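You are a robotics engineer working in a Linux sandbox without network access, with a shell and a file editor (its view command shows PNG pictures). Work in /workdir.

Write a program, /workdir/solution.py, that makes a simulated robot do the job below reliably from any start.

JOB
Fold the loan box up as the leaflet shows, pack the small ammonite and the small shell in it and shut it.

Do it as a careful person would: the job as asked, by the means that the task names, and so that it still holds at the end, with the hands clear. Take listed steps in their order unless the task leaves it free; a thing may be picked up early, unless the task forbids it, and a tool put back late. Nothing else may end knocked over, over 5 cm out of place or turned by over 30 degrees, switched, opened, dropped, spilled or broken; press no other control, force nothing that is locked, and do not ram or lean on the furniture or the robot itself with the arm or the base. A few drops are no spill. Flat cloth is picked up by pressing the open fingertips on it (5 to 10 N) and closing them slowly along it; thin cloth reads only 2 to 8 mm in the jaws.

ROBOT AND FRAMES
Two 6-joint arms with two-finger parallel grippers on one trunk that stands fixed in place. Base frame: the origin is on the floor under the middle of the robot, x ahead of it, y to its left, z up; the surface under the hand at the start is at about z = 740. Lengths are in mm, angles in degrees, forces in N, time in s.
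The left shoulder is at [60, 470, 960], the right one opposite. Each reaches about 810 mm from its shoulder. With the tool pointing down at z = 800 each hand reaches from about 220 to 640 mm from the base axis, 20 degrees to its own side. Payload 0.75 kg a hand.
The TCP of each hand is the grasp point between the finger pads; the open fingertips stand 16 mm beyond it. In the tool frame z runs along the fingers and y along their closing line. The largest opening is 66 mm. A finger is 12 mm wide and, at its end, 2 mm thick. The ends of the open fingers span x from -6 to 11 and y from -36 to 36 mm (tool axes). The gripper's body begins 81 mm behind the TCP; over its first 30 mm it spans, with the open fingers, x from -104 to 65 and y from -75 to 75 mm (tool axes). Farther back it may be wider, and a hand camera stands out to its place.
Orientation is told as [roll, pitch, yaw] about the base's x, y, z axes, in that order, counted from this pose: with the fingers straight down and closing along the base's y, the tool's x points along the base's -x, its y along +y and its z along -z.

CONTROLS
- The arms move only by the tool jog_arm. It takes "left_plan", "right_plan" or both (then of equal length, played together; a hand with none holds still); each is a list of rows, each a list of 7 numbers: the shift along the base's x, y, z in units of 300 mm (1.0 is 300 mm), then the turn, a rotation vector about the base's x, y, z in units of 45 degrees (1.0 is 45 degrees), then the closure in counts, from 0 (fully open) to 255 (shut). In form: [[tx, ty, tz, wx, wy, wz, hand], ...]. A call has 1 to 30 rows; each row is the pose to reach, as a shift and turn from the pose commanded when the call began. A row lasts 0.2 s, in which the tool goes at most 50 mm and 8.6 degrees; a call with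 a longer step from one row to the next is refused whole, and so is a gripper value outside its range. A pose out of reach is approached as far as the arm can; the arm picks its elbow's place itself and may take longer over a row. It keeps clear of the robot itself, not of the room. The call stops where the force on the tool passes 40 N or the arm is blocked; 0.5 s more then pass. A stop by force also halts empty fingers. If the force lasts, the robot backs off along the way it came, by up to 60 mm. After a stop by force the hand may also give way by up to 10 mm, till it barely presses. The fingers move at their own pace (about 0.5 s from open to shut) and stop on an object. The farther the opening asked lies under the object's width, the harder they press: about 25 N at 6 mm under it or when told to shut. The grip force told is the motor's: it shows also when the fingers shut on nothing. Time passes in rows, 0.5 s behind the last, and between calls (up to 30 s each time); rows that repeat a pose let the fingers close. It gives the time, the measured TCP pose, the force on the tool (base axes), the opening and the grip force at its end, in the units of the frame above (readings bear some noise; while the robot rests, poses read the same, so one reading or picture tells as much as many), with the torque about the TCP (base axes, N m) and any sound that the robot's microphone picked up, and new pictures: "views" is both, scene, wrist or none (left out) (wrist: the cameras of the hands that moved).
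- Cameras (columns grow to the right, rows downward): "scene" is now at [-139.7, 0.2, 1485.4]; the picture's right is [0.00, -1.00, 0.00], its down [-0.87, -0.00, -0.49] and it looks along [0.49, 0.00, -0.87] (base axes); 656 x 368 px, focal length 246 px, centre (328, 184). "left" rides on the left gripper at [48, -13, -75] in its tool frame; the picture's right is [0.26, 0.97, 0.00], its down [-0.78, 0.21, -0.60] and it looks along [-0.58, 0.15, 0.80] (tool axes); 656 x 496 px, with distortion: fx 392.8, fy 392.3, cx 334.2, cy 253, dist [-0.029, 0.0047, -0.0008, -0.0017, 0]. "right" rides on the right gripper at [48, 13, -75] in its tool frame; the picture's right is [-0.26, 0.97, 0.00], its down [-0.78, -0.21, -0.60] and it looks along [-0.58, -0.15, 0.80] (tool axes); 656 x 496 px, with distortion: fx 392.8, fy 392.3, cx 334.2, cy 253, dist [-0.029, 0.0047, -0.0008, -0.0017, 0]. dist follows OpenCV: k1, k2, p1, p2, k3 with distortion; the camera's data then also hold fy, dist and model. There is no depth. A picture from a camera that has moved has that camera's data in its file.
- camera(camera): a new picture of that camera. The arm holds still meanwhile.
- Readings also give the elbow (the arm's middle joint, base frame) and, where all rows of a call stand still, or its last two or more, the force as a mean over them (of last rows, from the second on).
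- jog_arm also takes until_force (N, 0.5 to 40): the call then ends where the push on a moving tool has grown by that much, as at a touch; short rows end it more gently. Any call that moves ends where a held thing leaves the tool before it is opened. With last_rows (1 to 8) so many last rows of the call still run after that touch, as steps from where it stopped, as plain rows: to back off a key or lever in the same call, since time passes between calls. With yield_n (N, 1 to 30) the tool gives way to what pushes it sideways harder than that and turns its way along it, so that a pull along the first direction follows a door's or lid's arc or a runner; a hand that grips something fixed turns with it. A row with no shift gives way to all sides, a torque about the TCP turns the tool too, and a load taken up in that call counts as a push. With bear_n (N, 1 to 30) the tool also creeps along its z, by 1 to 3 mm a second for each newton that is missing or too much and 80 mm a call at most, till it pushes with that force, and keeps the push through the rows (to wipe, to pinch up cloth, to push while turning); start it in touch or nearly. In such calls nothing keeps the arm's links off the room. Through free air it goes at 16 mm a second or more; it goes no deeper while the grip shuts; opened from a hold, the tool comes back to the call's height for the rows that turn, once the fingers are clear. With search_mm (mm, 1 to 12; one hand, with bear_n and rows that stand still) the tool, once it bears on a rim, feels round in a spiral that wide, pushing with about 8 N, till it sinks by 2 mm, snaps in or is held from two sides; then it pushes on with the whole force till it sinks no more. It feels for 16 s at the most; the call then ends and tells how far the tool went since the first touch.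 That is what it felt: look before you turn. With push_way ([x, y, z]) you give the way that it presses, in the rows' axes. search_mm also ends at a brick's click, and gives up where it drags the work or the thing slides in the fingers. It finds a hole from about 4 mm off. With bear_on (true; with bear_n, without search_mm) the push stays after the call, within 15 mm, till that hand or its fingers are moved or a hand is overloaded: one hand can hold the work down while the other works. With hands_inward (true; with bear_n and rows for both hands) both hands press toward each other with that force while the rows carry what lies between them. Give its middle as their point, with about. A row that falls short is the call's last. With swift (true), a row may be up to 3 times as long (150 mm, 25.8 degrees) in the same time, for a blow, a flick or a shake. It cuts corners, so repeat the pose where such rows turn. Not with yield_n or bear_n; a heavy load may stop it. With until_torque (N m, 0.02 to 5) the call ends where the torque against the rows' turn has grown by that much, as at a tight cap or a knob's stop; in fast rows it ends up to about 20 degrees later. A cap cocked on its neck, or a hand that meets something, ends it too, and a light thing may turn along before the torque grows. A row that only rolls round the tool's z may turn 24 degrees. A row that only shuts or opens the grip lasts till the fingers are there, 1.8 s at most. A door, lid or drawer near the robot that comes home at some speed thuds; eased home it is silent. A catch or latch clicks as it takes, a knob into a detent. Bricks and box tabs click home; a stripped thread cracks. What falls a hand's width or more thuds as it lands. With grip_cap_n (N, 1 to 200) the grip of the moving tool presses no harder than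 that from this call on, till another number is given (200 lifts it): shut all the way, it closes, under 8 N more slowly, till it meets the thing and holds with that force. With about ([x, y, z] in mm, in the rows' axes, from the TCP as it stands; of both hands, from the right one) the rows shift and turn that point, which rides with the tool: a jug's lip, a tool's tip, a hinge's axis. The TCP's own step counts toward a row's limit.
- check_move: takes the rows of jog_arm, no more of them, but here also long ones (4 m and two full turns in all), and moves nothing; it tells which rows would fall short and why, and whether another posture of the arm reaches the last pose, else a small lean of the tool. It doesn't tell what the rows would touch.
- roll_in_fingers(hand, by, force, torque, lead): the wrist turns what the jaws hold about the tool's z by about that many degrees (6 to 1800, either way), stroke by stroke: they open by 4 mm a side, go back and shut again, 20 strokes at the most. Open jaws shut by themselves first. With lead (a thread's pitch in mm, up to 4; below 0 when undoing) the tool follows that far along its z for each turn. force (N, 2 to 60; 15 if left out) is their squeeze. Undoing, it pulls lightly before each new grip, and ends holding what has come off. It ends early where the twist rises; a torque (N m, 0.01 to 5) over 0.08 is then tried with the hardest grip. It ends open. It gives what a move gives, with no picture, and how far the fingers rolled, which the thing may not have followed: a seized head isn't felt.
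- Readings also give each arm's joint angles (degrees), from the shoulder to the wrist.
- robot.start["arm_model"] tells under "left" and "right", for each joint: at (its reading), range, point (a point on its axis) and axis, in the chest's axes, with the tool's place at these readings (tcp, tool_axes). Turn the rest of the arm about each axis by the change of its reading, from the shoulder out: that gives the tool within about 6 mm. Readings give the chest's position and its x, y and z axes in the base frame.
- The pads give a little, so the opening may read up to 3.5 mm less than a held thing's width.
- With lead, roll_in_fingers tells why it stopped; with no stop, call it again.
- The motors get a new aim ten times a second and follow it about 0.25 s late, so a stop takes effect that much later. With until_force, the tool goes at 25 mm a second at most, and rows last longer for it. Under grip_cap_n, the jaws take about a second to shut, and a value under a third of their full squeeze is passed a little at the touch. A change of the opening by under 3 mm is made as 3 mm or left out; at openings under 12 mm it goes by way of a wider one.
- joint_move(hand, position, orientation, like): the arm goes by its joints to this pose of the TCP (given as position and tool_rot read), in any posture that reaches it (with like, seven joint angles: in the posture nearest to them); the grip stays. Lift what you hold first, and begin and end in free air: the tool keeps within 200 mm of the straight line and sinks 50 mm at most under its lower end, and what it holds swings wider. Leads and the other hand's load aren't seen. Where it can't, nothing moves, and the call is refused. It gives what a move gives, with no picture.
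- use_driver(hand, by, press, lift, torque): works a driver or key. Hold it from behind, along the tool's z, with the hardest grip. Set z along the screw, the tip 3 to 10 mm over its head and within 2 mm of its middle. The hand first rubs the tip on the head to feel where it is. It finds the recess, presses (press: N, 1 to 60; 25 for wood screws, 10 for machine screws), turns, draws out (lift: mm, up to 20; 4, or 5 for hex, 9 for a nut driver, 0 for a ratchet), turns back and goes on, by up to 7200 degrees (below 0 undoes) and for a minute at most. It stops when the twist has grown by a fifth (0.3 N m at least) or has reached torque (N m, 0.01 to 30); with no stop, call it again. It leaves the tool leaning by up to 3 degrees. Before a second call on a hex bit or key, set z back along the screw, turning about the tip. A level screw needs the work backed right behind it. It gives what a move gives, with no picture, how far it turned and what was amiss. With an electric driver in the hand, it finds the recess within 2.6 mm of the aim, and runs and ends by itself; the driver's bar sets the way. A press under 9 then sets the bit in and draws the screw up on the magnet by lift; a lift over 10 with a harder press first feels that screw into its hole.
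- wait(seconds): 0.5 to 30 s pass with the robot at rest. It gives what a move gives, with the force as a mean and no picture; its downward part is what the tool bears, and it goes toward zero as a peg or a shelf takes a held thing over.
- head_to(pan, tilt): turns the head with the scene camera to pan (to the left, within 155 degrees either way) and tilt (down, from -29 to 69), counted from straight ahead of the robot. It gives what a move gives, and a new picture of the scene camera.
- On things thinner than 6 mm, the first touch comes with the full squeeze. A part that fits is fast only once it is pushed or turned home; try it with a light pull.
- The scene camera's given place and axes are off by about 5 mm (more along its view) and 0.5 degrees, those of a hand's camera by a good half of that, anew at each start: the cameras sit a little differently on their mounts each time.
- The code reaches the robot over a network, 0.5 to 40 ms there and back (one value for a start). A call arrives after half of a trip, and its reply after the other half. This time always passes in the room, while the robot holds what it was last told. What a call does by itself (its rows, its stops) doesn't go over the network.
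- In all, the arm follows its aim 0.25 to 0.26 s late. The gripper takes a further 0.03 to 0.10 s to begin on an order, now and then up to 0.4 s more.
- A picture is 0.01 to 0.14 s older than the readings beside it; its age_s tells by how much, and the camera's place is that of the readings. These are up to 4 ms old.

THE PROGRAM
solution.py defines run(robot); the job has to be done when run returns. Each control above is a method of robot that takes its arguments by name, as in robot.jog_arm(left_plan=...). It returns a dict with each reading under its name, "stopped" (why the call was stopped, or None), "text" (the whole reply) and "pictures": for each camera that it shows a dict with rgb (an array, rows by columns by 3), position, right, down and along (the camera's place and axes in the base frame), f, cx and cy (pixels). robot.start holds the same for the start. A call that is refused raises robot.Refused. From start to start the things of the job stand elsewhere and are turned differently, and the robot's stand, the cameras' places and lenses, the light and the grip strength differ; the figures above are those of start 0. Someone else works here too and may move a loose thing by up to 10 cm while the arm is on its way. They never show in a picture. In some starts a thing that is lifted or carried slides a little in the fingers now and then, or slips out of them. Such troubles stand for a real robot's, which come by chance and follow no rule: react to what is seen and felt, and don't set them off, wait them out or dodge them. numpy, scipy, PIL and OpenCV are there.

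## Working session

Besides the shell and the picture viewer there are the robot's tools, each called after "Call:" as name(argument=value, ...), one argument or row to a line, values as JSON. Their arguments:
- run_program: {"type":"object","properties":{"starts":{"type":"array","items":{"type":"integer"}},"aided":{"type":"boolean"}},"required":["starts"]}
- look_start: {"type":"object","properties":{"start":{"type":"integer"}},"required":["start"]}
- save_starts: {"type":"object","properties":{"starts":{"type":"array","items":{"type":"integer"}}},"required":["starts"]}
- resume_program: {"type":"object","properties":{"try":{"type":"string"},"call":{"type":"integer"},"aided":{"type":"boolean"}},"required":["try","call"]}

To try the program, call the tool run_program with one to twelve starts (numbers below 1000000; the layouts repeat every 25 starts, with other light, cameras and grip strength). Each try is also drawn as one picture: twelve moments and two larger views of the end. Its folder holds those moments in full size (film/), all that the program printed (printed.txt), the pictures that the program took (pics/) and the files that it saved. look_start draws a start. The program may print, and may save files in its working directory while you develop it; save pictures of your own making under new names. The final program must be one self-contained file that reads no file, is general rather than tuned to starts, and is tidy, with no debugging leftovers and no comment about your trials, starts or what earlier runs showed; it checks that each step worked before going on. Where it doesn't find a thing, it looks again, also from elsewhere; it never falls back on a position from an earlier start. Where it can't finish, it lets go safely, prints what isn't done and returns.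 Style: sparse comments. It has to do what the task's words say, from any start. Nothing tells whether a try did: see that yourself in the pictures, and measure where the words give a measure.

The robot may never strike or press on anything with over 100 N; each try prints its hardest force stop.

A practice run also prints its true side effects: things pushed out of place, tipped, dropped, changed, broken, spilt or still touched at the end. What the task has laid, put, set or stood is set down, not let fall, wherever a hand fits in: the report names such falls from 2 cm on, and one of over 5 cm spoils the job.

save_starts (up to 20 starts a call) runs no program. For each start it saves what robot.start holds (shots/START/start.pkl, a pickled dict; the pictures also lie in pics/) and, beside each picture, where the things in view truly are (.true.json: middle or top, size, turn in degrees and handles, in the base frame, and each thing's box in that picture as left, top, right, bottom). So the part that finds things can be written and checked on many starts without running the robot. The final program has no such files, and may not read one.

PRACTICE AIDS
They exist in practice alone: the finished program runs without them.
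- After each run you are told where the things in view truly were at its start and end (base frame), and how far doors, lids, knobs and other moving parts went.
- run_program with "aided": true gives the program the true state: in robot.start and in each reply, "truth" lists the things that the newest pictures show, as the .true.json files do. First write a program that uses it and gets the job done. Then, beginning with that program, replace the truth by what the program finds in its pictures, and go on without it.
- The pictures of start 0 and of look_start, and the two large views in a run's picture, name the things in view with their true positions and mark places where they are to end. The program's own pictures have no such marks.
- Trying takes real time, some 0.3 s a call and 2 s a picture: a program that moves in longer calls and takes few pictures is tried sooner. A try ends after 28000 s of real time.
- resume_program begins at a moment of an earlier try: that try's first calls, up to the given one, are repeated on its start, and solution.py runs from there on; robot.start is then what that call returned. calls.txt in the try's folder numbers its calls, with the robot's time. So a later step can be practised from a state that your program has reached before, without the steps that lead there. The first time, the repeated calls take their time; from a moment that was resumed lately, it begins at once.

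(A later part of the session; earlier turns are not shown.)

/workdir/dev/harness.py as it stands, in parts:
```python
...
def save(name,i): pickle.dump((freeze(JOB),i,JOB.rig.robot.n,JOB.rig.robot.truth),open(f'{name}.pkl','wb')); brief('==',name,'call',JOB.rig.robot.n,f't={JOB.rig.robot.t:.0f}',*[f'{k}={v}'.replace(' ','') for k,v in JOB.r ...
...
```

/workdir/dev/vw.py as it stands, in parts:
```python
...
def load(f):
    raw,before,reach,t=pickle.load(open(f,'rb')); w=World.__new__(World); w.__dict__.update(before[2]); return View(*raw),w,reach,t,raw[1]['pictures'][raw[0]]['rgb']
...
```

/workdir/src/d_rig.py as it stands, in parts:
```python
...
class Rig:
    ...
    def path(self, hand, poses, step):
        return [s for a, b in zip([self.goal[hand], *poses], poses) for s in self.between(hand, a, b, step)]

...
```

```bash
cd /workdir; cat src/g_job.py
```

```text
# ---------------------------------------------------------------- the job

class Crease:
    """A hinge as it lies now; angles count from its parent's plane, in degrees."""

    def __init__(self, world, name, along=0.0, beyond=0.0):
        panel = PANELS[name]
        R, t = world.frames()[panel.parent]
        self.out, self.up = R @ panel.outward, R[:, 2]
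        self.axis = np.cross(self.out, self.up)
        self.origin = t + R @ panel.pivot + along * self.axis + beyond * self.out

    def ray(self, angle):
        return self.out * np.cos(rad(angle)) + self.up * np.sin(rad(angle))

    def at(self, r, angle):
        return self.origin + r * self.ray(angle)

    def face(self, r, angle, off=0.0):
        """From a hinge to a point on the outer face of a panel that stands at this angle, or `off` it."""
        return r * self.ray(angle) - (CARD / 2 + off) * self.ray(angle + 90)

    def turned(self, R, angle):
        return rot(self.axis * rad(angle)) @ R


FAR_PLACE, MID_PLACE, NEAR_PLACE = 345, 375, 397
TRAY_Y, LID_Y = 10, 115
WALL_STANDING = {name: (89.5, 1) for name in HINGES if name in ("top", "inner") or "side" in name or "front" in name}
SEATS = vec(-36, -6, 0), vec(36, -6, 0)
SHELF = vec(410, 270, TABLE + FOSSIL_HEIGHT / 2)


class Job(Hands):
    def steps(self):
        return [("find the box", self.find_box), ("clear a space for folding", self.clear_space),
                ("lay the blank straight", self.lay_straight), ("raise the sides", self.raise_sides),
                ("fold the ears in", self.fold_ears), ("raise the front wall", self.raise_front),
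                ("lock the front wall", self.lock_front), ("raise the lid's wings and flap", self.raise_wings),
                ("pack the fossils", self.pack), ("shut the lid", self.shut)]

    def scene_views(self):
        """Pictures from the head, first straight ahead and then to the sides."""
        self.let_go()
        self.park(*HANDS)
        for pan in (0, 25, -25):
            yield self.rig.view("scene", self.rig.robot.head_to(pan=pan, tilt=61))

    def find_box(self):
        for _ in retries(3, "the blank is not to be seen"):
            for view in self.scene_views():
                self.world.assume_box(15, self.world.find_box(view, self.world.x, 300, np.pi)[1][PLANAR])
                if self.world.update(view):
                    break
            if min(self.calibrate(hand, 7) for hand in HANDS) >= 4:
                return

    def lay_straight(self):
        self.see("right", (0, 40))
        self.arrange(FAR_PLACE, TRAY_Y - 15, spots=BLANK_SPOTS, lean=30)
        self.park("left")
        for hand in reversed(HANDS):
            self.calibrate(hand, 7)

    # ------------------------------------------------------------ fossils

    def mat_views(self):
        """Pictures from the head, and then from the hands."""
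        yield from self.scene_views()
        for hand, x, y in (("left", 380, 250), ("left", 300, 100), ("left", 500, 100), ("right", 450, -150)):
            R = posture(INWARD[hand], 0, X)
            self.travel(hand, self.facing(hand, R, vec(x, y, TABLE), 380))
            view = self.rig.view(hand)
            self.park(hand)
            yield view

    def fossils(self, count):
        """Where the fossils on the mat lie."""
        found = []
        for view in self.mat_views():
            found += [f for f in find_fossils(self.world, view) if all(np.linalg.norm(f - g) > 35 for g in found)]
            if len(found) >= count:
                break
        return found[:count]

    def in_the_way(self, fossil):
        return fossil[0] < 610 and fossil[1] < SHELF[1] - (28 if self.world.margin(SHELF) > 25 else 58)

    def clear_space(self):
        """Sets the fossils to the left of where the box is folded."""
        self.world.find_mat(next(self.scene_views()))
        for _ in retries(8, "the fossils are not out of the way"):
            fossils = sorted(self.fossils(2), key=lambda fossil: (not self.in_the_way(fossil), fossil[1]))
            if len(fossils) < 2:
                continue
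            if not self.in_the_way(fossils[0]):
                return
            with self.attempt():
                self.set_aside(*fossils)

    def grasps(self, fossil):
        """The hands and poses that reach a fossil, the most upright first."""
        for lean in (0, 12, 24, 36, 45):
            for hand in HANDS if lean > 20 else ["left"]:
                toward = level(fossil - shoulder(hand))
                for turn in sorted(range(-90, 91, 15), key=abs):
                    heading = rot(Z * rad(turn)) @ toward
                    R = posture(heading, lean, np.cross(Z, heading))
                    pose = pinching(R, fossil + R[:, 2] * 6, gap=OPEN)
                    if self.reaches(hand, pose) and PLATFORM.distance(hand_points(pose)) > 12:
                        yield hand, pose

    def best_grasp(self, fossil, others):
        """The first grasp that keeps clear of the other fossils and the box's walls, else the one that nearly does."""
        frames = self.world.frames()
        card = np.vstack([edge_points([PANELS[name].bounds], 8) @ R.T + t for name, (R, t) in frames.items()])
        walls = card[card[:, 2] > TABLE + 10]

        def clearance(grasp):
            hand = hand_blocks(grasp[1])
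            return min(8, hand.distance(walls), hand.distance(np.reshape(others, (-1, 3))) - 26)

        grasp = max(self.grasps(fossil), key=clearance, default=None)
        if not grasp:
            raise Trouble("a fossil is out of reach")
        return grasp

    def pick(self, fossil, others):
        """Takes a fossil after a last look from just above it; gives the hand and the fossil's middle, or None."""
        for _ in range(3):
            hand, pose = self.best_grasp(fossil, others)
            self.park(OTHER[hand])
            self.travel(hand, pose.shifted(-pose.R[:, 2] * 70))
            seen = [f for f in find_fossils(self.world, self.rig.view(hand)) if np.linalg.norm(f - fossil) < 40]
            if not seen:
                return None
            shift, fossil = seen[0] - fossil, seen[0]
            if np.linalg.norm(shift) < 20:
                break
        pose = pose.shifted(shift)
        self.rig.move(hand, pose.shifted(-pose.R[:, 2] * 30))
        self.rig.settle(hand, 2)
        self.rig.push(hand, pose, step=10)
        if self.rig.pose(hand).p[2] < pose.p[2] + 7 and 16 < self.rig.grip(hand, 0, 7, grip_cap_n=15) < 57:
            return hand, fossil
        self.withdraw(hand)
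        return None

    def set_down(self, hand, pose):
        width = self.rig.pose(hand).gap
        self.rig.move(hand, pose.shifted(Z * 8), step=15)
        if self.rig.pose(hand).p[2] > pose.p[2] + 22:
            self.rig.halt("something is under the fossil")
        self.rig.settle(hand, 2)
        self.rig.push(hand, pose.shifted(-Z), step=4)
        self.rig.grip(hand, min(OPEN, width + 12), 4, grip_cap_n=200)
        self.rig.move(hand, self.rig.goal[hand].shifted(Z * 70), step=15)

    def carry(self, hand, *way):
        """Sets a fossil down at the end of a way; if the way is barred, back where it was taken."""
        taken = self.rig.goal[hand]
        try:
            self.rig.move(hand, *way[:-1], step=20)
            self.set_down(hand, way[-1])
        except Stopped:
            if self.rig.goal[hand].p[2] > taken.p[2] + 10 and self.rig.grip(hand, 0) > 16:
                self.travel(hand, taken.shifted(Z * 25))
                self.set_down(hand, taken)
            raise

    def set_aside(self, fossil, other):
        taken = self.pick(fossil, [other])
        if not taken:
            return
        hand, fossil = taken
        held, frames = self.rig.goal[hand], self.world.frames()
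        card = [Blocks(PANELS[name].bounds, t, R) for name, (R, t) in frames.items()]
        spots = [vec(x, y, fossil[2]) for x in np.arange(290, max(541, fossil[0]), 10) for y in range(-100, 281, 5)]
        for spot in sorted(spots, key=lambda spot: np.linalg.norm((spot - SHELF) * (0.1, 1, 0))):
            pose = held.shifted(spot - fossil)
            if (self.world.margin(spot) > 36 and np.linalg.norm(spot - other) > 95
                    and min(piece.distance(spot[None]) for piece in card) > 45
                    and self.reaches(hand, pose) and PLATFORM.distance(hand_points(pose)) > 12):
                self.carry(hand, held.shifted(Z * 30), pose.shifted(Z * 30), pose)
                return
        self.set_down(hand, held)

    # ------------------------------------------------------------ folding with a fingertip

    def edge_posture(self, hand, crease, lean, camera):
        """Fingers that open across a crease, tilted so that only the outer one reaches the table."""
        toward = crease.axis * np.sign(crease.axis @ (crease.origin - shoulder(hand)))
        return crease.turned(posture(toward, lean, crease.out, camera), -9)

    def pry(self, hand, R, crease, span, force, to=60):
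        """Presses a fingertip against the edge of a flat panel and lifts the panel by friction."""
        rig, holder = self.rig, self.holder[0]

        def edge(angle, push=0.0, lift=0.0, off=0.0, up=-1.0):
            point = crease.at(span + off, angle) + Z * up
            return touching(R, point, lift * crease.ray(angle + 90) - push * crease.ray(angle), OPEN, crease.out)

        self.travel(hand, edge(0, off=8, up=4))
        rig.settle(hand)
        rig.play({hand: [edge(0, 0, -7, off=6)] * 2}, free=False)
        arc = [edge(0, force * k, lift) for k, lift in ((0.25, -6), (0.5, -5), (0.8, -4), (1, -4), (1, -2))]
        arc += [edge(angle, force, 4 * min(1, angle / 15)) for angle in range(3, to + 1, 3)]
        rig.play({hand: arc, holder: [self.brace(crease.out * force * k) for k in (0.1, 0.25, 0.4, 0.55)]}, free=False)
        rig.play({hand: [edge(to, force * k, 3) for k in (0.65, 0.3, 0)] + [edge(to - 5, off=13)] * 2,
                  holder: [self.brace(crease.out * force * k) for k in (0.35, 0.15, 0)]}, free=False)

    def sweep(self, hand, R, crease, span, start, to, force, r, tilt=0.0):
        """Pushes a raised panel over with the outer finger, holds it there and lets it spring back."""
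        def ride(angle, force):
            if angle > 60:
                return touching(crease.turned(R, -np.interp(angle, (90, 140), (0, tilt))),
                                crease.origin + crease.face(r, angle), crease.ray(angle + 90) * force,
                                np.interp(angle, (60, 90, 130), (OPEN, 40, 14)), crease.out)
            depth = min(16, span * np.sin(rad(angle)) - 3)
            return touching(R, crease.at(span, angle) - crease.ray(80) * depth,
                            crease.ray(155) * force / np.sin(rad(min(90, angle + 25))), OPEN, crease.out)

        def arc(a, b, force):
            return [ride(angle, force) for angle in np.linspace(a, b, int(abs(b - a) / 10) + 2)]

        beside = ride(start, 0).shifted(crease.out * 12)
        if np.linalg.norm(self.rig.goal[hand].p - beside.p) > 110:
            self.travel(hand, beside.shifted(Z * 20))
        self.rig.move(hand, beside, step=10)
        self.rig.push(hand, *arc(start, to, force))
        self.rig.robot.wait(seconds=5)
        self.rig.push(hand, *arc(to, 0.5 * to, 0))
        self.rig.move(hand, self.rig.goal[hand].shifted(Z * 45 + crease.out * 5))

    def fold(self, name, holding, to, least, force, lean, camera=-1, along=0.0, tilt=0.0):
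        """Folds a panel up with the right hand, so far over that it springs back to about `least` degrees or more."""
        panel, world = PANELS[name], self.world
        spot = panel.pivot[:2] * (0.5, 0.9)
        ears = [ear for ear in HINGES if PANELS[ear].parent == name]
        for n in retries(6, f"the {name} does not stay up"):
            with self.attempt():
                self.secure("left", holding, spot, [name])
                crease, angle = Crease(world, name, along), world.angle(name)
                R = self.edge_posture("right", crease, lean, camera)
                if angle < 20:
                    self.pry("right", R, crease, panel.span, 17 + n)
                self.sweep("right", R, crease, panel.span, max(20, angle - 10), to, force, 0.75 * panel.span, tilt)
            world.assume_fold(name, 0.59 * to, 35)
            for ear in ears:
                world.assume_fold(ear, -1, 4)
            self.see("right", spot, [name], ears, least)
            if world.angle(name) - world.doubt(name) > least - n:
                return
            if world.angle(name) > 0.45 * to:
                to, force = to + 2, force + 1

    def raise_sides(self):
        self.fold("far side", (45, -15, 24, 43), 145, 77, 5.5, 24)
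        self.arrange(NEAR_PLACE, TRAY_Y, (135, -15))
        self.fold("near side", (-45, -15, 24, 43), 145, 77, 5.5, 20)

    # ------------------------------------------------------------ ears

    def turn_ear(self, hand, name):
        """Pinches an ear from above and turns it well past its place."""
        world, rig, side = self.world, self.rig, PANELS[name].parent
        world.assume_fold(side, 86, 5)
        crease, start = Crease(world, name), max(0, world.angle(name))
        R = tool_axes(-crease.axis * np.sign(crease.axis[2]), crease.up)

        def at(angle, gap=0.0):
            return pinching(crease.turned(R, angle), crease.at(36, angle), gap=gap)

        def roll(angle):
            return abs(world.joints(hand, at(angle).p, at(angle).R)[5])

        if roll(75) > np.pi / 2:
            R = R * (-1, -1, 1)
        self.travel(hand, at(start, 40).shifted(Z * 35))
        rig.settle(hand, 1.5)
        rig.move(hand, at(start, 40), step=10)
        if rig.grip(hand, 0, 6, grip_cap_n=16) > 0.8:
            rig.play({hand: [at(angle) for angle in np.linspace(start, 150, 22)]}, free=False)
            rig.robot.wait(seconds=5)
            rig.play({hand: [at(angle) for angle in np.linspace(150, 88, 10)]}, free=False)
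        rig.grip(hand, 26, 3, grip_cap_n=200)
        rig.move(hand, rig.goal[hand].shifted(Z * 50))

    def fold_ears(self):
        for end, hand, y in (("back", "right", -150), ("front", "left", 120)):
            self.arrange(MID_PLACE, TRAY_Y - 5, (0, y))
            for name in (f"far {end} ear", f"near {end} ear"):
                for _ in retries(4, f"the {name} does not stay in"):
                    with self.attempt():
                        self.secure(OTHER[hand], (0, y, 12))
                        self.turn_ear(hand, name)
                    self.world.assume_fold(name, 86, 30)
                    self.see(hand, check=[name])
                    if self.world.angle(name) > 55:
                        self.world.assume_fold(name, 86, 3)
                        break

    # ------------------------------------------------------------ front wall

    def hold_tray(self):
        self.secure("right", (0, 52, 22, 45, -1, CARD / 2, 12), (0, -60))

    def raise_front(self):
        world = self.world
< truncated lines 310-355 >
....origin + crease.face(r, wall), push, gap, crease.out)

        def inner(slope):
            point = crease.at(54, 94) + crease.face(np.interp(slope, (150, 255), (34, 42)), slope)
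            height, play = np.interp(slope, (150, 200, 255), (36, 30, 13)), np.interp(slope, (165, 195), (0, 4))
            force = np.interp(slope, (150, 180, 240), (0, 2.5, 5))
            push = force * crease.ray(slope + 90) - (2.5 - 0.6 * play) * crease.out
            return spanning(point, crease.origin + crease.face(height, 90, play), crease.axis, push)

        self.travel(hand, outer(start - 12, 75, 45).shifted(Z * 15))
        rig.move(hand, outer(start - 12, 62, 45), outer(start - 12, 42, 45), step=10)
        rig.push(hand, *(outer(*row, inward=3.5) for row in np.linspace((start, 42, 45), (89, 38, 59), 6)), step=10)
        for slope in range(150, 256, 15):
            self.insist({hand: rig.path(hand, [inner(slope)], 4)})
        if rig.pose(hand).p[2] > rig.goal[hand].p[2] + 32:
            rig.halt("the rim rests on the ears")
        squeezing = [pinching(R, crease.at(8, 90) - crease.out * 3.4, -2 * Z)] * 6
        self.insist({hand: squeezing}, grip_cap_n=12)
        if rig.pose(hand).gap > 15:
            rocking = [outer(89, 8, tilt, 9, down=2) for tilt in np.repeat((0, 4, 8, 4, 0), 4)]
            self.insist({hand: rocking + squeezing}, grip_cap_n=16)
        if not 6 < rig.pose(hand).gap < 15:
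            rig.halt("the rim is not folded down")

    def insist(self, paths, **options):
        """Plays rows in which the card may snap away from the fingers, which ends a move early."""
        for _ in range(3):
            holding = {self.holder[0]: [self.holder[1]]} if self.holder else {}
            try:
                return self.rig.play({**holding, **paths}, free=False, **options)
            except Stopped as stop:
                if "left the tool" not in str(stop):
                    raise
                paths = {hand: path[-1:] * 3 for hand, path in paths.items()}

    def roll_front(self):
        world = self.world
        self.hold_tray()
        if world.angle("top") + world.angle("inner") < 45:
            self.bend_rim()
            world.assume_folds({"front": (23, 8), "top": (10, 6), "inner": (56, 8)})
            self.see("left", (0, -90), ["front"], ["top", "inner"])
        self.roll_rim()

    def straddle_front(self):
        crease, R = self.front_crease()
        pose = pinching(R, crease.at(14, 90) - crease.out * 3.4, gap=26)
        self.travel("left", pose.shifted(Z * 45))
        self.rig.settle("left", 1.5)
        self.rig.push("left", pose, pose.shifted(gap=14), step=10)

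    def seat_tabs(self, clicks):
        """With the wall between the fingers of the left hand, the right one presses its tabs into the floor."""
        rig = self.rig
        top = pinching(posture(X, 20, Y) @ rot(-Z * np.pi / 2), self.on_box(62, -64.5, WALL + CARD))

        def press(force, gap, cap=16):
            self.insist({"left": [rig.goal["left"].shifted(gap=gap)] * 4, "right": [top.shifted(push=-force * Z)]},
                        grip_cap_n=cap)

        self.let_go()
        rig.move("right", rig.goal["right"].shifted(Z * 50), top.shifted(Z * 30 - Y * 90), top.shifted(Z * 10))
        rig.settle("right", 1.2)
        rig.push("right", top, top.shifted(push=-2 * Z), step=5)
        for _ in range(5):
            for force, gap in ((6, None), (7, 0), (7, 0), (13, 0), (20, 0), (20, 12)):
                press(force, gap)
            if rig.clicks > clicks:
                break
        press(18, 16)
        press(18, 30, 200)
        rig.push("right", top.shifted(push=-8 * Z), top, top.shifted(Z * 14), top.shifted(Z * 50 - Y * 160), step=15)
        rig.move("left", rig.goal["left"].shifted(Z * 70), step=15)

    def lock_front(self):
        """The wall can also stand with its tabs beside their slots: only a click tells that they are in."""
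        world, clicks = self.world, self.rig.clicks
        for _ in retries(5, "the tabs of the front wall do not catch"):
            with self.attempt():
                if world.angle("front") < 82:
                    clicks = self.rig.clicks
                    self.roll_front()
                else:
                    self.straddle_front()
                self.seat_tabs(clicks)
            if self.rig.clicks > clicks:
                world.assume_folds({**WALL_STANDING, "front": (88, 12)})
            else:
                world.assume_folds({"front": (65, 20), "top": (22, 20), "inner": (66, 12)})
            self.see("left", (0, -30), ["front"], ["top", "inner"], 76)
            if world.angle("front") >= 82:
                world.assume_folds(WALL_STANDING)
                if self.rig.clicks > clicks:
                    return

    # ------------------------------------------------------------ lid

    def raise_wings(self):
        """The wings are to stand upright; the flap is to keep the spring with which it holds the lid shut."""
        self.arrange(NEAR_PLACE, LID_Y)
        self.fold("near wing", (-32, 174, 24, 30, 1), 160, 88, 3.5, 18, 1, -8)
        self.fold("flap", (0, 148, 24, 30, 1), 96, 45, 3, 0, tilt=14)
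        self.arrange(FAR_PLACE, LID_Y)
        self.fold("far wing", (32, 174, 24, 30, 1), 160, 88, 3.5, 25, 1, 8)

    def stow(self, fossil, others, seat):
        """Carries a fossil low to the nearest wall, lifts it over and sets it on the floor of the box."""
        taken = self.pick(fossil, others)
        if not taken:
            return False
        hand, fossil = taken
        held, (origin, axes) = self.rig.goal[hand], self.world.box()
        closing, source = held.R[:, 1] @ axes, (fossil - origin) @ axes
        turn = np.arctan(closing[0] / closing[1])
        out = -Y if source[1] < -HALF_Y - 30 else X * np.sign(source[0])
        wall = np.abs(out) @ (HALF_X, HALF_Y, 0) - out @ seat

        def over(off, z):
            middle = self.on_box(*seat + out * off + Z * (z + FOSSIL_HEIGHT / 2))
            return Pose(middle + rot(Z * turn) @ (held.p - fossil), rot(Z * turn) @ held.R, 0)

        if not self.reaches(hand, over(0, 0)):
            turn -= np.pi * np.sign(turn)
        self.carry(hand, held.shifted(Z * 25), over(wall + 66, 25), over(wall + 39, 60), over(wall - 41, 60),
                   over(0, 35), over(0, CARD / 2))
        return True

    def nudge(self, fossil, seat):
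        """Slides a fossil over the floor of the box under the fingertips."""
        R, top = posture(-Y, 10, X, 1), fossil[2] + FOSSIL_HEIGHT / 2
        a, b = (touching(R, vec(*point[:2], top), gap=8) for point in (fossil, self.on_box(*seat)))
        self.travel("left", a.shifted(Z * 10))
        self.rig.push("left", a, *(s.shifted(push=-4 * Z) for s in (a, a, b)), b, b.shifted(Z * 40), step=5)

    def contents(self):
        """Where the fossils in the box lie, as seen from straight above."""
        self.see("left")
        self.travel("left", self.facing("left", posture(-Y, 26, X, 1), self.on_box(0, 0), 250, 0.19))
        view = self.rig.view("left")
        self.take_in(view)
        return find_packed(self.world, view)[:2]

    def free_seat(self, fossil, packed):
        """The seat farthest from the fossil that is packed, else the nearest."""
        return max(SEATS, key=lambda seat: min((np.linalg.norm(self.on_box(*seat) - other) for other in packed),
                                               default=-np.linalg.norm(self.on_box(*seat) - fossil)))

    def pack(self):
        """The fossils are to lie clear of the walls, along which the wings and the flap go down."""
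        self.arrange(FAR_PLACE, LID_Y, (0, -HALF_Y))
        count = 0
        for _ in retries(10, "a fossil is not in the box"):
            loose = self.fossils(2 - count) if count < 2 else []
            packed = self.contents()
            origin, axes = self.world.box()
            astray = [fossil for fossil in packed if (np.abs((fossil - origin) @ axes)[:2] > (47, 27)).any()]
            count = len(packed)
            loose = sorted(loose[:2 - count], key=lambda fossil: -np.linalg.norm(fossil - shoulder("left")))
            with self.attempt():
                if astray:
                    self.nudge(astray[0], self.free_seat(astray[0], [f for f in packed if f is not astray[0]]))
                elif count == 2:
                    return
                elif loose:
                    count += self.stow(loose[0], packed + loose[1:], self.free_seat(loose[0], packed))

    def lift_lid(self):
        """Lifts the lid by its flap, so that it stays a little off the table."""
        world, rig = self.world, self.rig
        self.secure("left", (0, 45, 18, 25, 1), (0, 185), ["flap"])
        crease, flap = Crease(world, "back"), world.angle("flap")
        R = posture(X, 0, crease.out)

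        def at(angle, gap=0.0, pull=0.0):
            point = crease.at(WALL + LID, angle) + 12 * crease.ray(flap + angle)
            push = pull * (crease.ray(angle) + 0.3 * crease.ray(angle + 90))
            return pinching(crease.turned(R, flap - 90 + 0.95 * angle), point, push, gap)

        self.travel("right", at(0, 30).shifted(45 * crease.ray(flap)))
        rig.move("right", at(0, 30), step=12)
        rig.settle("right", 1.5)
        if rig.grip("right", 0) > 0.8:
            rig.play({"right": [at(angle, pull=min(4, 1 + angle)) for angle in range(0, 40, 3)]}, free=False)
            rig.robot.wait(seconds=5)
            rig.play({"right": [at(angle) for angle in range(36, 15, -4)]}, free=False)
        self.withdraw("right")
        world.assume_fold("back", 14, 8)
        self.see("right", (0, 140), ["back"])

    def swing_lid(self):
        """While the left hand holds the front wall, a right fingertip swings the lid over and keeps it there."""
        world, rig = self.world, self.rig
        self.hold("left", 0, -70, 16, 25, 1, WALL + CARD / 2)
        crease, back, lid = Crease(world, "back"), world.angle("back"), world.angle("lid")
        rig.push("left", self.brace(4 * crease.out))

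        def behind(back, lid, r=108, force=1.2, lean=45):
            R, slope = posture(-crease.out, lean, crease.axis), back + lid
            point = crease.at(WALL, back) + crease.face(r, slope)
            corner = R @ vec(np.interp(slope, (120, 150), TIP_X), 0, TIP_Z)
            return Pose(point - corner, R, 0, force * crease.ray(slope + 90))

        if back < 30:
            self.travel("right", behind(4, 0, 185, 0))
            rig.move("right", behind(4, 0, 130, 0), behind(6, 0, 120, 0), behind(20, 0, 118), step=12)
        else:
            self.travel("right", behind(back - 12, lid, force=0))
        rig.push("right", *(behind(angle, max(lid, 5), 114) for angle in range(30, 81, 10) if angle > back),
                 *(behind(90, angle) for angle in range(10, 51, 10) if angle > lid), behind(89, max(lid, 50)), step=12)
        (_, holding), self.holder = self.holder, None
        rig.push("left", holding.shifted(), holding.shifted(Z * 10 - crease.out * 15),
                 holding.shifted(Z * 15 - crease.out * 110), step=12)
        rig.push("right", behind(90, 57, 100, lean=42), behind(90, 66, 100, lean=40), behind(90, 66, 66, 2, 56), step=6)
        world.assume_folds({"back": (90, 1), "lid": (68, 4), "flap": (world.angle("flap"), 6)})

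    def tuck_flap(self):
        """The left hand takes the lid's corner and squeezes the flap in; the right one backs the box meanwhile."""
        world, rig = self.world, self.rig
        self.see("left", (0, -30), check=["lid", "flap"])
        crease, start, R = Crease(world, "back"), world.angle("flap"), rig.goal["right"].R

        def on_lid(lid, r, off=0.0):
            return crease.at(WALL, 90) + crease.face(r, 90 + lid, off)

        def corner(lid, flap, squeeze=0.0, down=0.0, off=(0, 0)):
            slope = 90 + lid + flap
            outer = on_lid(lid, LID, -CARD / 2) + crease.face(24, slope, off[1])
            push = squeeze * crease.ray(slope + 90) - down * Z
            return spanning(on_lid(lid, LID - 22, off[0]), outer, crease.axis, push)

        def backing(off, height=32, force=0.0):
            point = crease.origin + crease.face(height, 90, off)
            return Pose(point - R @ vec(TIP_X[0], 0, TIP_Z), R, 0, -force * crease.out)

        def level_with_wall(lid, force):
            return spanning(on_lid(lid, LID - 24), on_lid(lid, LID - 24) - 32 * crease.out, crease.axis, -force * Z)

        self.travel("left", corner(66, start, off=(25, 25)).shifted(-8 * crease.out, 50))
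        rig.move("left", corner(66, start, off=(3, 8)), step=8)
        rig.settle("left")
        rig.push("left", corner(67, start, down=1.2, off=(0, 3)))
        lifted = rig.goal["right"].shifted(30 * (Z + crease.out))
        rig.move("right", lifted, backing(25, 80), backing(15), backing(2), step=15)
        rig.settle("right")
        flaps = np.linspace(start, 103, 9)
        forces = np.interp(flaps, (55, 95), (0, 3.5))
        self.insist({"left": [corner(67, flap, force, 1.5) for flap, force in zip(flaps, forces)],
                     "right": [backing(0, force=force) for force in forces]})
        self.insist({"left": [corner(lid, 103 - (lid - 70) * 0.8, 3, 2.5) for lid in range(68, 78)]})
        self.insist({"left": rig.path("left", [level_with_wall(77, 2.5)], 6), "right": [backing(0), backing(3)]})
        self.insist({"left": [level_with_wall(lid, 3) for lid in range(78, 91, 2)] + [level_with_wall(90, 8)] * 2})
        rig.robot.wait(seconds=8)
        rig.push("left", level_with_wall(90, 0), level_with_wall(90, 0).shifted(Z * 40), step=6)
        rig.move("right", backing(40, 45), backing(90, 120))

    def press_lid(self):
        self.hold("left", 0, -45, 10, 25, 1, WALL + CARD)
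        self.rig.robot.wait(seconds=8)
        self.let_go()

    def shut(self):
        world = self.world
        for _ in retries(6, "the lid does not stay shut"):
            with self.attempt():
                if world.angle("back") < 8:
                    self.lift_lid()
                    continue
                if world.angle("back") > 80 and world.angle("lid") > 74:
                    self.press_lid()
                else:
                    self.swing_lid()
                    self.tuck_flap()
            world.assume_folds({"back": (80, 20), "lid": (80, 20), "flap": (85, 2)})
            self.see("left", measure=["back", "lid"], enough=85)
            if world.angle("back") > 84 and world.angle("lid") > 85:
                return
            if world.angle("lid") <= 74:
                world.assume_fold("flap", 54, 6)


def run(robot):
    job = Job(robot)
    steps = job.steps()
    try:
        while steps:
            steps[0][1]()
            steps.pop(0)
    except Exception as trouble:
        print(f"Stopped: {trouble}. Not done: " + "; ".join(name for name, _ in steps) + ".")
    with suppress(Trouble, robot.Refused):
        if steps:
            job.release()
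        job.park(*HANDS)
```

```bash
cd /workdir; sed -n 305,360p src/g_job.py; for d in runs/074_*; do echo $d $(wc -l < $d/calls.txt) $(cat $d/printed.txt | wc -l) $(grep -c -i "left the tool" $d/calls.txt); done; head -5 runs/074_start106/calls.txt
```

```text
    def hold_tray(self):
        self.secure("right", (0, 52, 22, 45, -1, CARD / 2, 12), (0, -60))

    def raise_front(self):
        world = self.world
        for n in retries(5, "the front wall does not stay up"):
            with self.attempt():
                self.hold_tray()
                crease = Crease(world, "front")
                R = self.edge_posture("left", crease, 0, -1)
                if world.angle("front") + world.angle("inner") < 8:
                    self.pry("left", R, Crease(world, "front", beyond=52.4), 50.8, 16 + n, 54)
                self.sweep("left", R, crease, 101, 7, 92, 2.5 + 0.5 * n, 86)
            world.assume_folds({"front": (41, 18), "top": (4, 3), "inner": (16, 8)})
            self.see("left", (0, -90), ["front", "inner"], ["top"])
            if world.angle("front") > 25:
                return

    def front_crease(self):
        """Where along the front wall the left hand works, and its tool axes for fingers that straddle the wall."""
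        crease = Crease(self.world, "front", 45)
        return crease, posture(X, 0, crease.out)

    def bend_rim(self):
        """Pinches the front wall's inner panel at its root and creases it there."""
        world, rig, hand = self.world, self.rig, "left"
        crease, R = self.front_crease()
        start = world.angle("front"), world.angle("top") + world.angle("inner")

        def at(wall, rim, force=0.0, gap=0.0, back=0.0):
            point = crease.at(WALL, wall) + crease.ray(wall + rim / 4) * RIM + crease.ray(wall + rim) * (3 + back)
            return pinching(crease.turned(R, wall + rim - 90), point, -force * crease.ray(wall + 70), gap)

        self.travel(hand, at(*start, gap=44, back=70))
        rig.move(hand, at(*start, gap=44), step=12)
        rig.settle(hand, 1.5)
        if rig.grip(hand, 0, 6) > 0.8:
            rig.push(hand, at(25, 40, 4), at(4, 80, 8), at(0, 112, 10), step=9)
            rig.robot.wait(seconds=5)
            rig.push(hand, at(15, 90, 3), at(28, 68))
        rig.grip(hand, 30, 3)
        rig.move(hand, rig.goal[hand].shifted(-rig.goal[hand].R[:, 2] * 75), step=20)

    def roll_rim(self):
        """The outer finger stands the front wall up; the inner one rolls the rim over the ears, and both squeeze."""
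        rig, hand, start = self.rig, "left", self.world.angle("front")
        crease, R = self.front_crease()

        def outer(wall, r, tilt, gap=OPEN, inward=0.0, down=0.0):
            push = inward * crease.ray(wall + 90) - down * Z
            return touching(crease.turned(R, -tilt), crease.origin + crease.face(r, wall), push, gap, crease.out)

        def inner(slope):
            point = crease.at(54, 94) + crease.face(np.interp(slope, (150, 255), (34, 42)), slope)
            height, play = np.interp(slope, (150, 200, 255), (36, 30, 13)), np.interp(slope, (165, 195), (0, 4))
            force = np.interp(slope, (150, 180, 240), (0, 2.5, 5))
runs/074_start100 504 0 0
runs/074_start101 504 0 0
runs/074_start102 538 0 0
runs/074_start104 534 0 0
runs/074_start105 490 0 0
runs/074_start106 538 0 0
runs/074_start107 498 0 0
runs/074_start108 505 0 0
runs/074_start109 527 0 0
runs/074_start110 482 0 0
1 2.7 s jog_arm
2 4.8 s jog_arm
3 6.0 s head_to
4 13.1 s jog_arm
5 13.1 s camera
```

View /workdir/runs/074_start106/film.png

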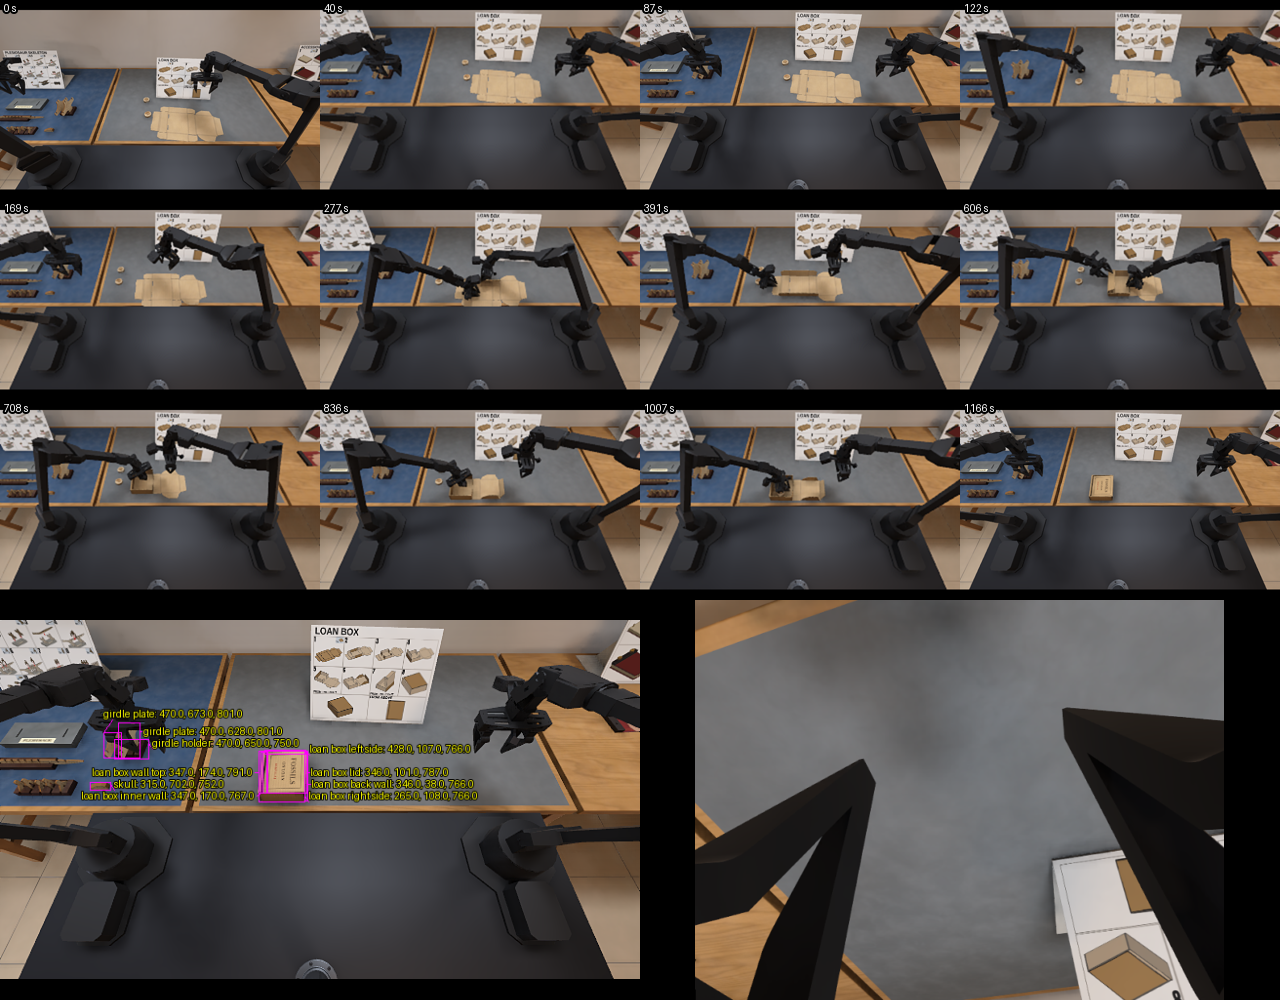

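```bash
cd /workdir; cat > dev/inside.py <<'E'
import sys,glob,json,os
import numpy as np
from PIL import Image, ImageDraw
t=sys.argv[1]
ims=[];ends=[]
for d in sorted(glob.glob(f'runs/{t}_*')):
    js=sorted(glob.glob(d+'/pics/*_left.json'))
    best=None
    for j in js:
        c=json.load(open(j))
        c=c.get('camera',c)
        a=np.array(c['along']);p=np.array(c['position'])
        if a[2]<-0.95 and 960<p[2]<1010 and int(os.path.basename(j)[:3])>380: best=j
    im=Image.open(best[:-5]+'.png').convert('RGB').resize((400,302))
    ImageDraw.Draw(im).text((4,4),d[5:]+' '+os.path.basename(best),fill='yellow');ims.append(im)
    im=Image.open(js[-1][:-5]+'.png').convert('RGB').resize((400,302))
    ImageDraw.Draw(im).text((4,4),d[5:]+' '+os.path.basename(js[-1]),fill='yellow');ends.append(im)
for name,L in (('m1.png',ims),('m2.png',ends)):
    M=Image.new('RGB',(1600,302*((len(L)+3)//4)))
    for i,im in enumerate(L): M.paste(im,(400*(i%4),302*(i//4)))
    M.save(name)
E
python3 dev/inside.py 074; ls runs/074_start106/pics | tail -30; tail -30 runs/074_start106/calls.txt
```

```text
495_scene.json
495_scene.png
497_left.json
497_left.png
500_left.json
500_left.png
502_left.json
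502_left.png
512_left.json
512_left.png
515_left.json
515_left.png
521_right.json
521_right.png
531_right.json
531_right.png
547_left.json
547_left.png
567_left.json
567_left.png
569_left.json
569_left.png
572_left.json
572_left.png
574_left.json
574_left.png
587_left.json
587_left.png
589_left.json
589_left.png
509 1092.3 s jog_arm
510 1094.7 s jog_arm
511 1103.2 s wait
512 1105.3 s jog_arm
513 1107.0 s jog_arm
514 1111.3 s jog_arm
515 1111.3 s camera
516 1114.8 s jog_arm
517 1114.8 s camera
518 1120.0 s jog_arm
519 1120.0 s camera
520 1123.3 s jog_arm
521 1123.3 s camera
522 1130.2 s jog_arm
523 1131.7 s jog_arm
524 1132.5 s jog_arm
525 1133.2 s jog_arm
526 1133.9 s jog_arm
527 1134.6 s jog_arm
528 1135.5 s jog_arm
529 1136.2 s jog_arm
530 1144.7 s wait
531 1146.7 s jog_arm
532 1153.2 s jog_arm
533 1154.9 s jog_arm
534 1154.9 s camera
535 1158.4 s jog_arm
536 1158.4 s camera
537 1161.3 s jog_arm
538 1166.2 s jog_arm
```

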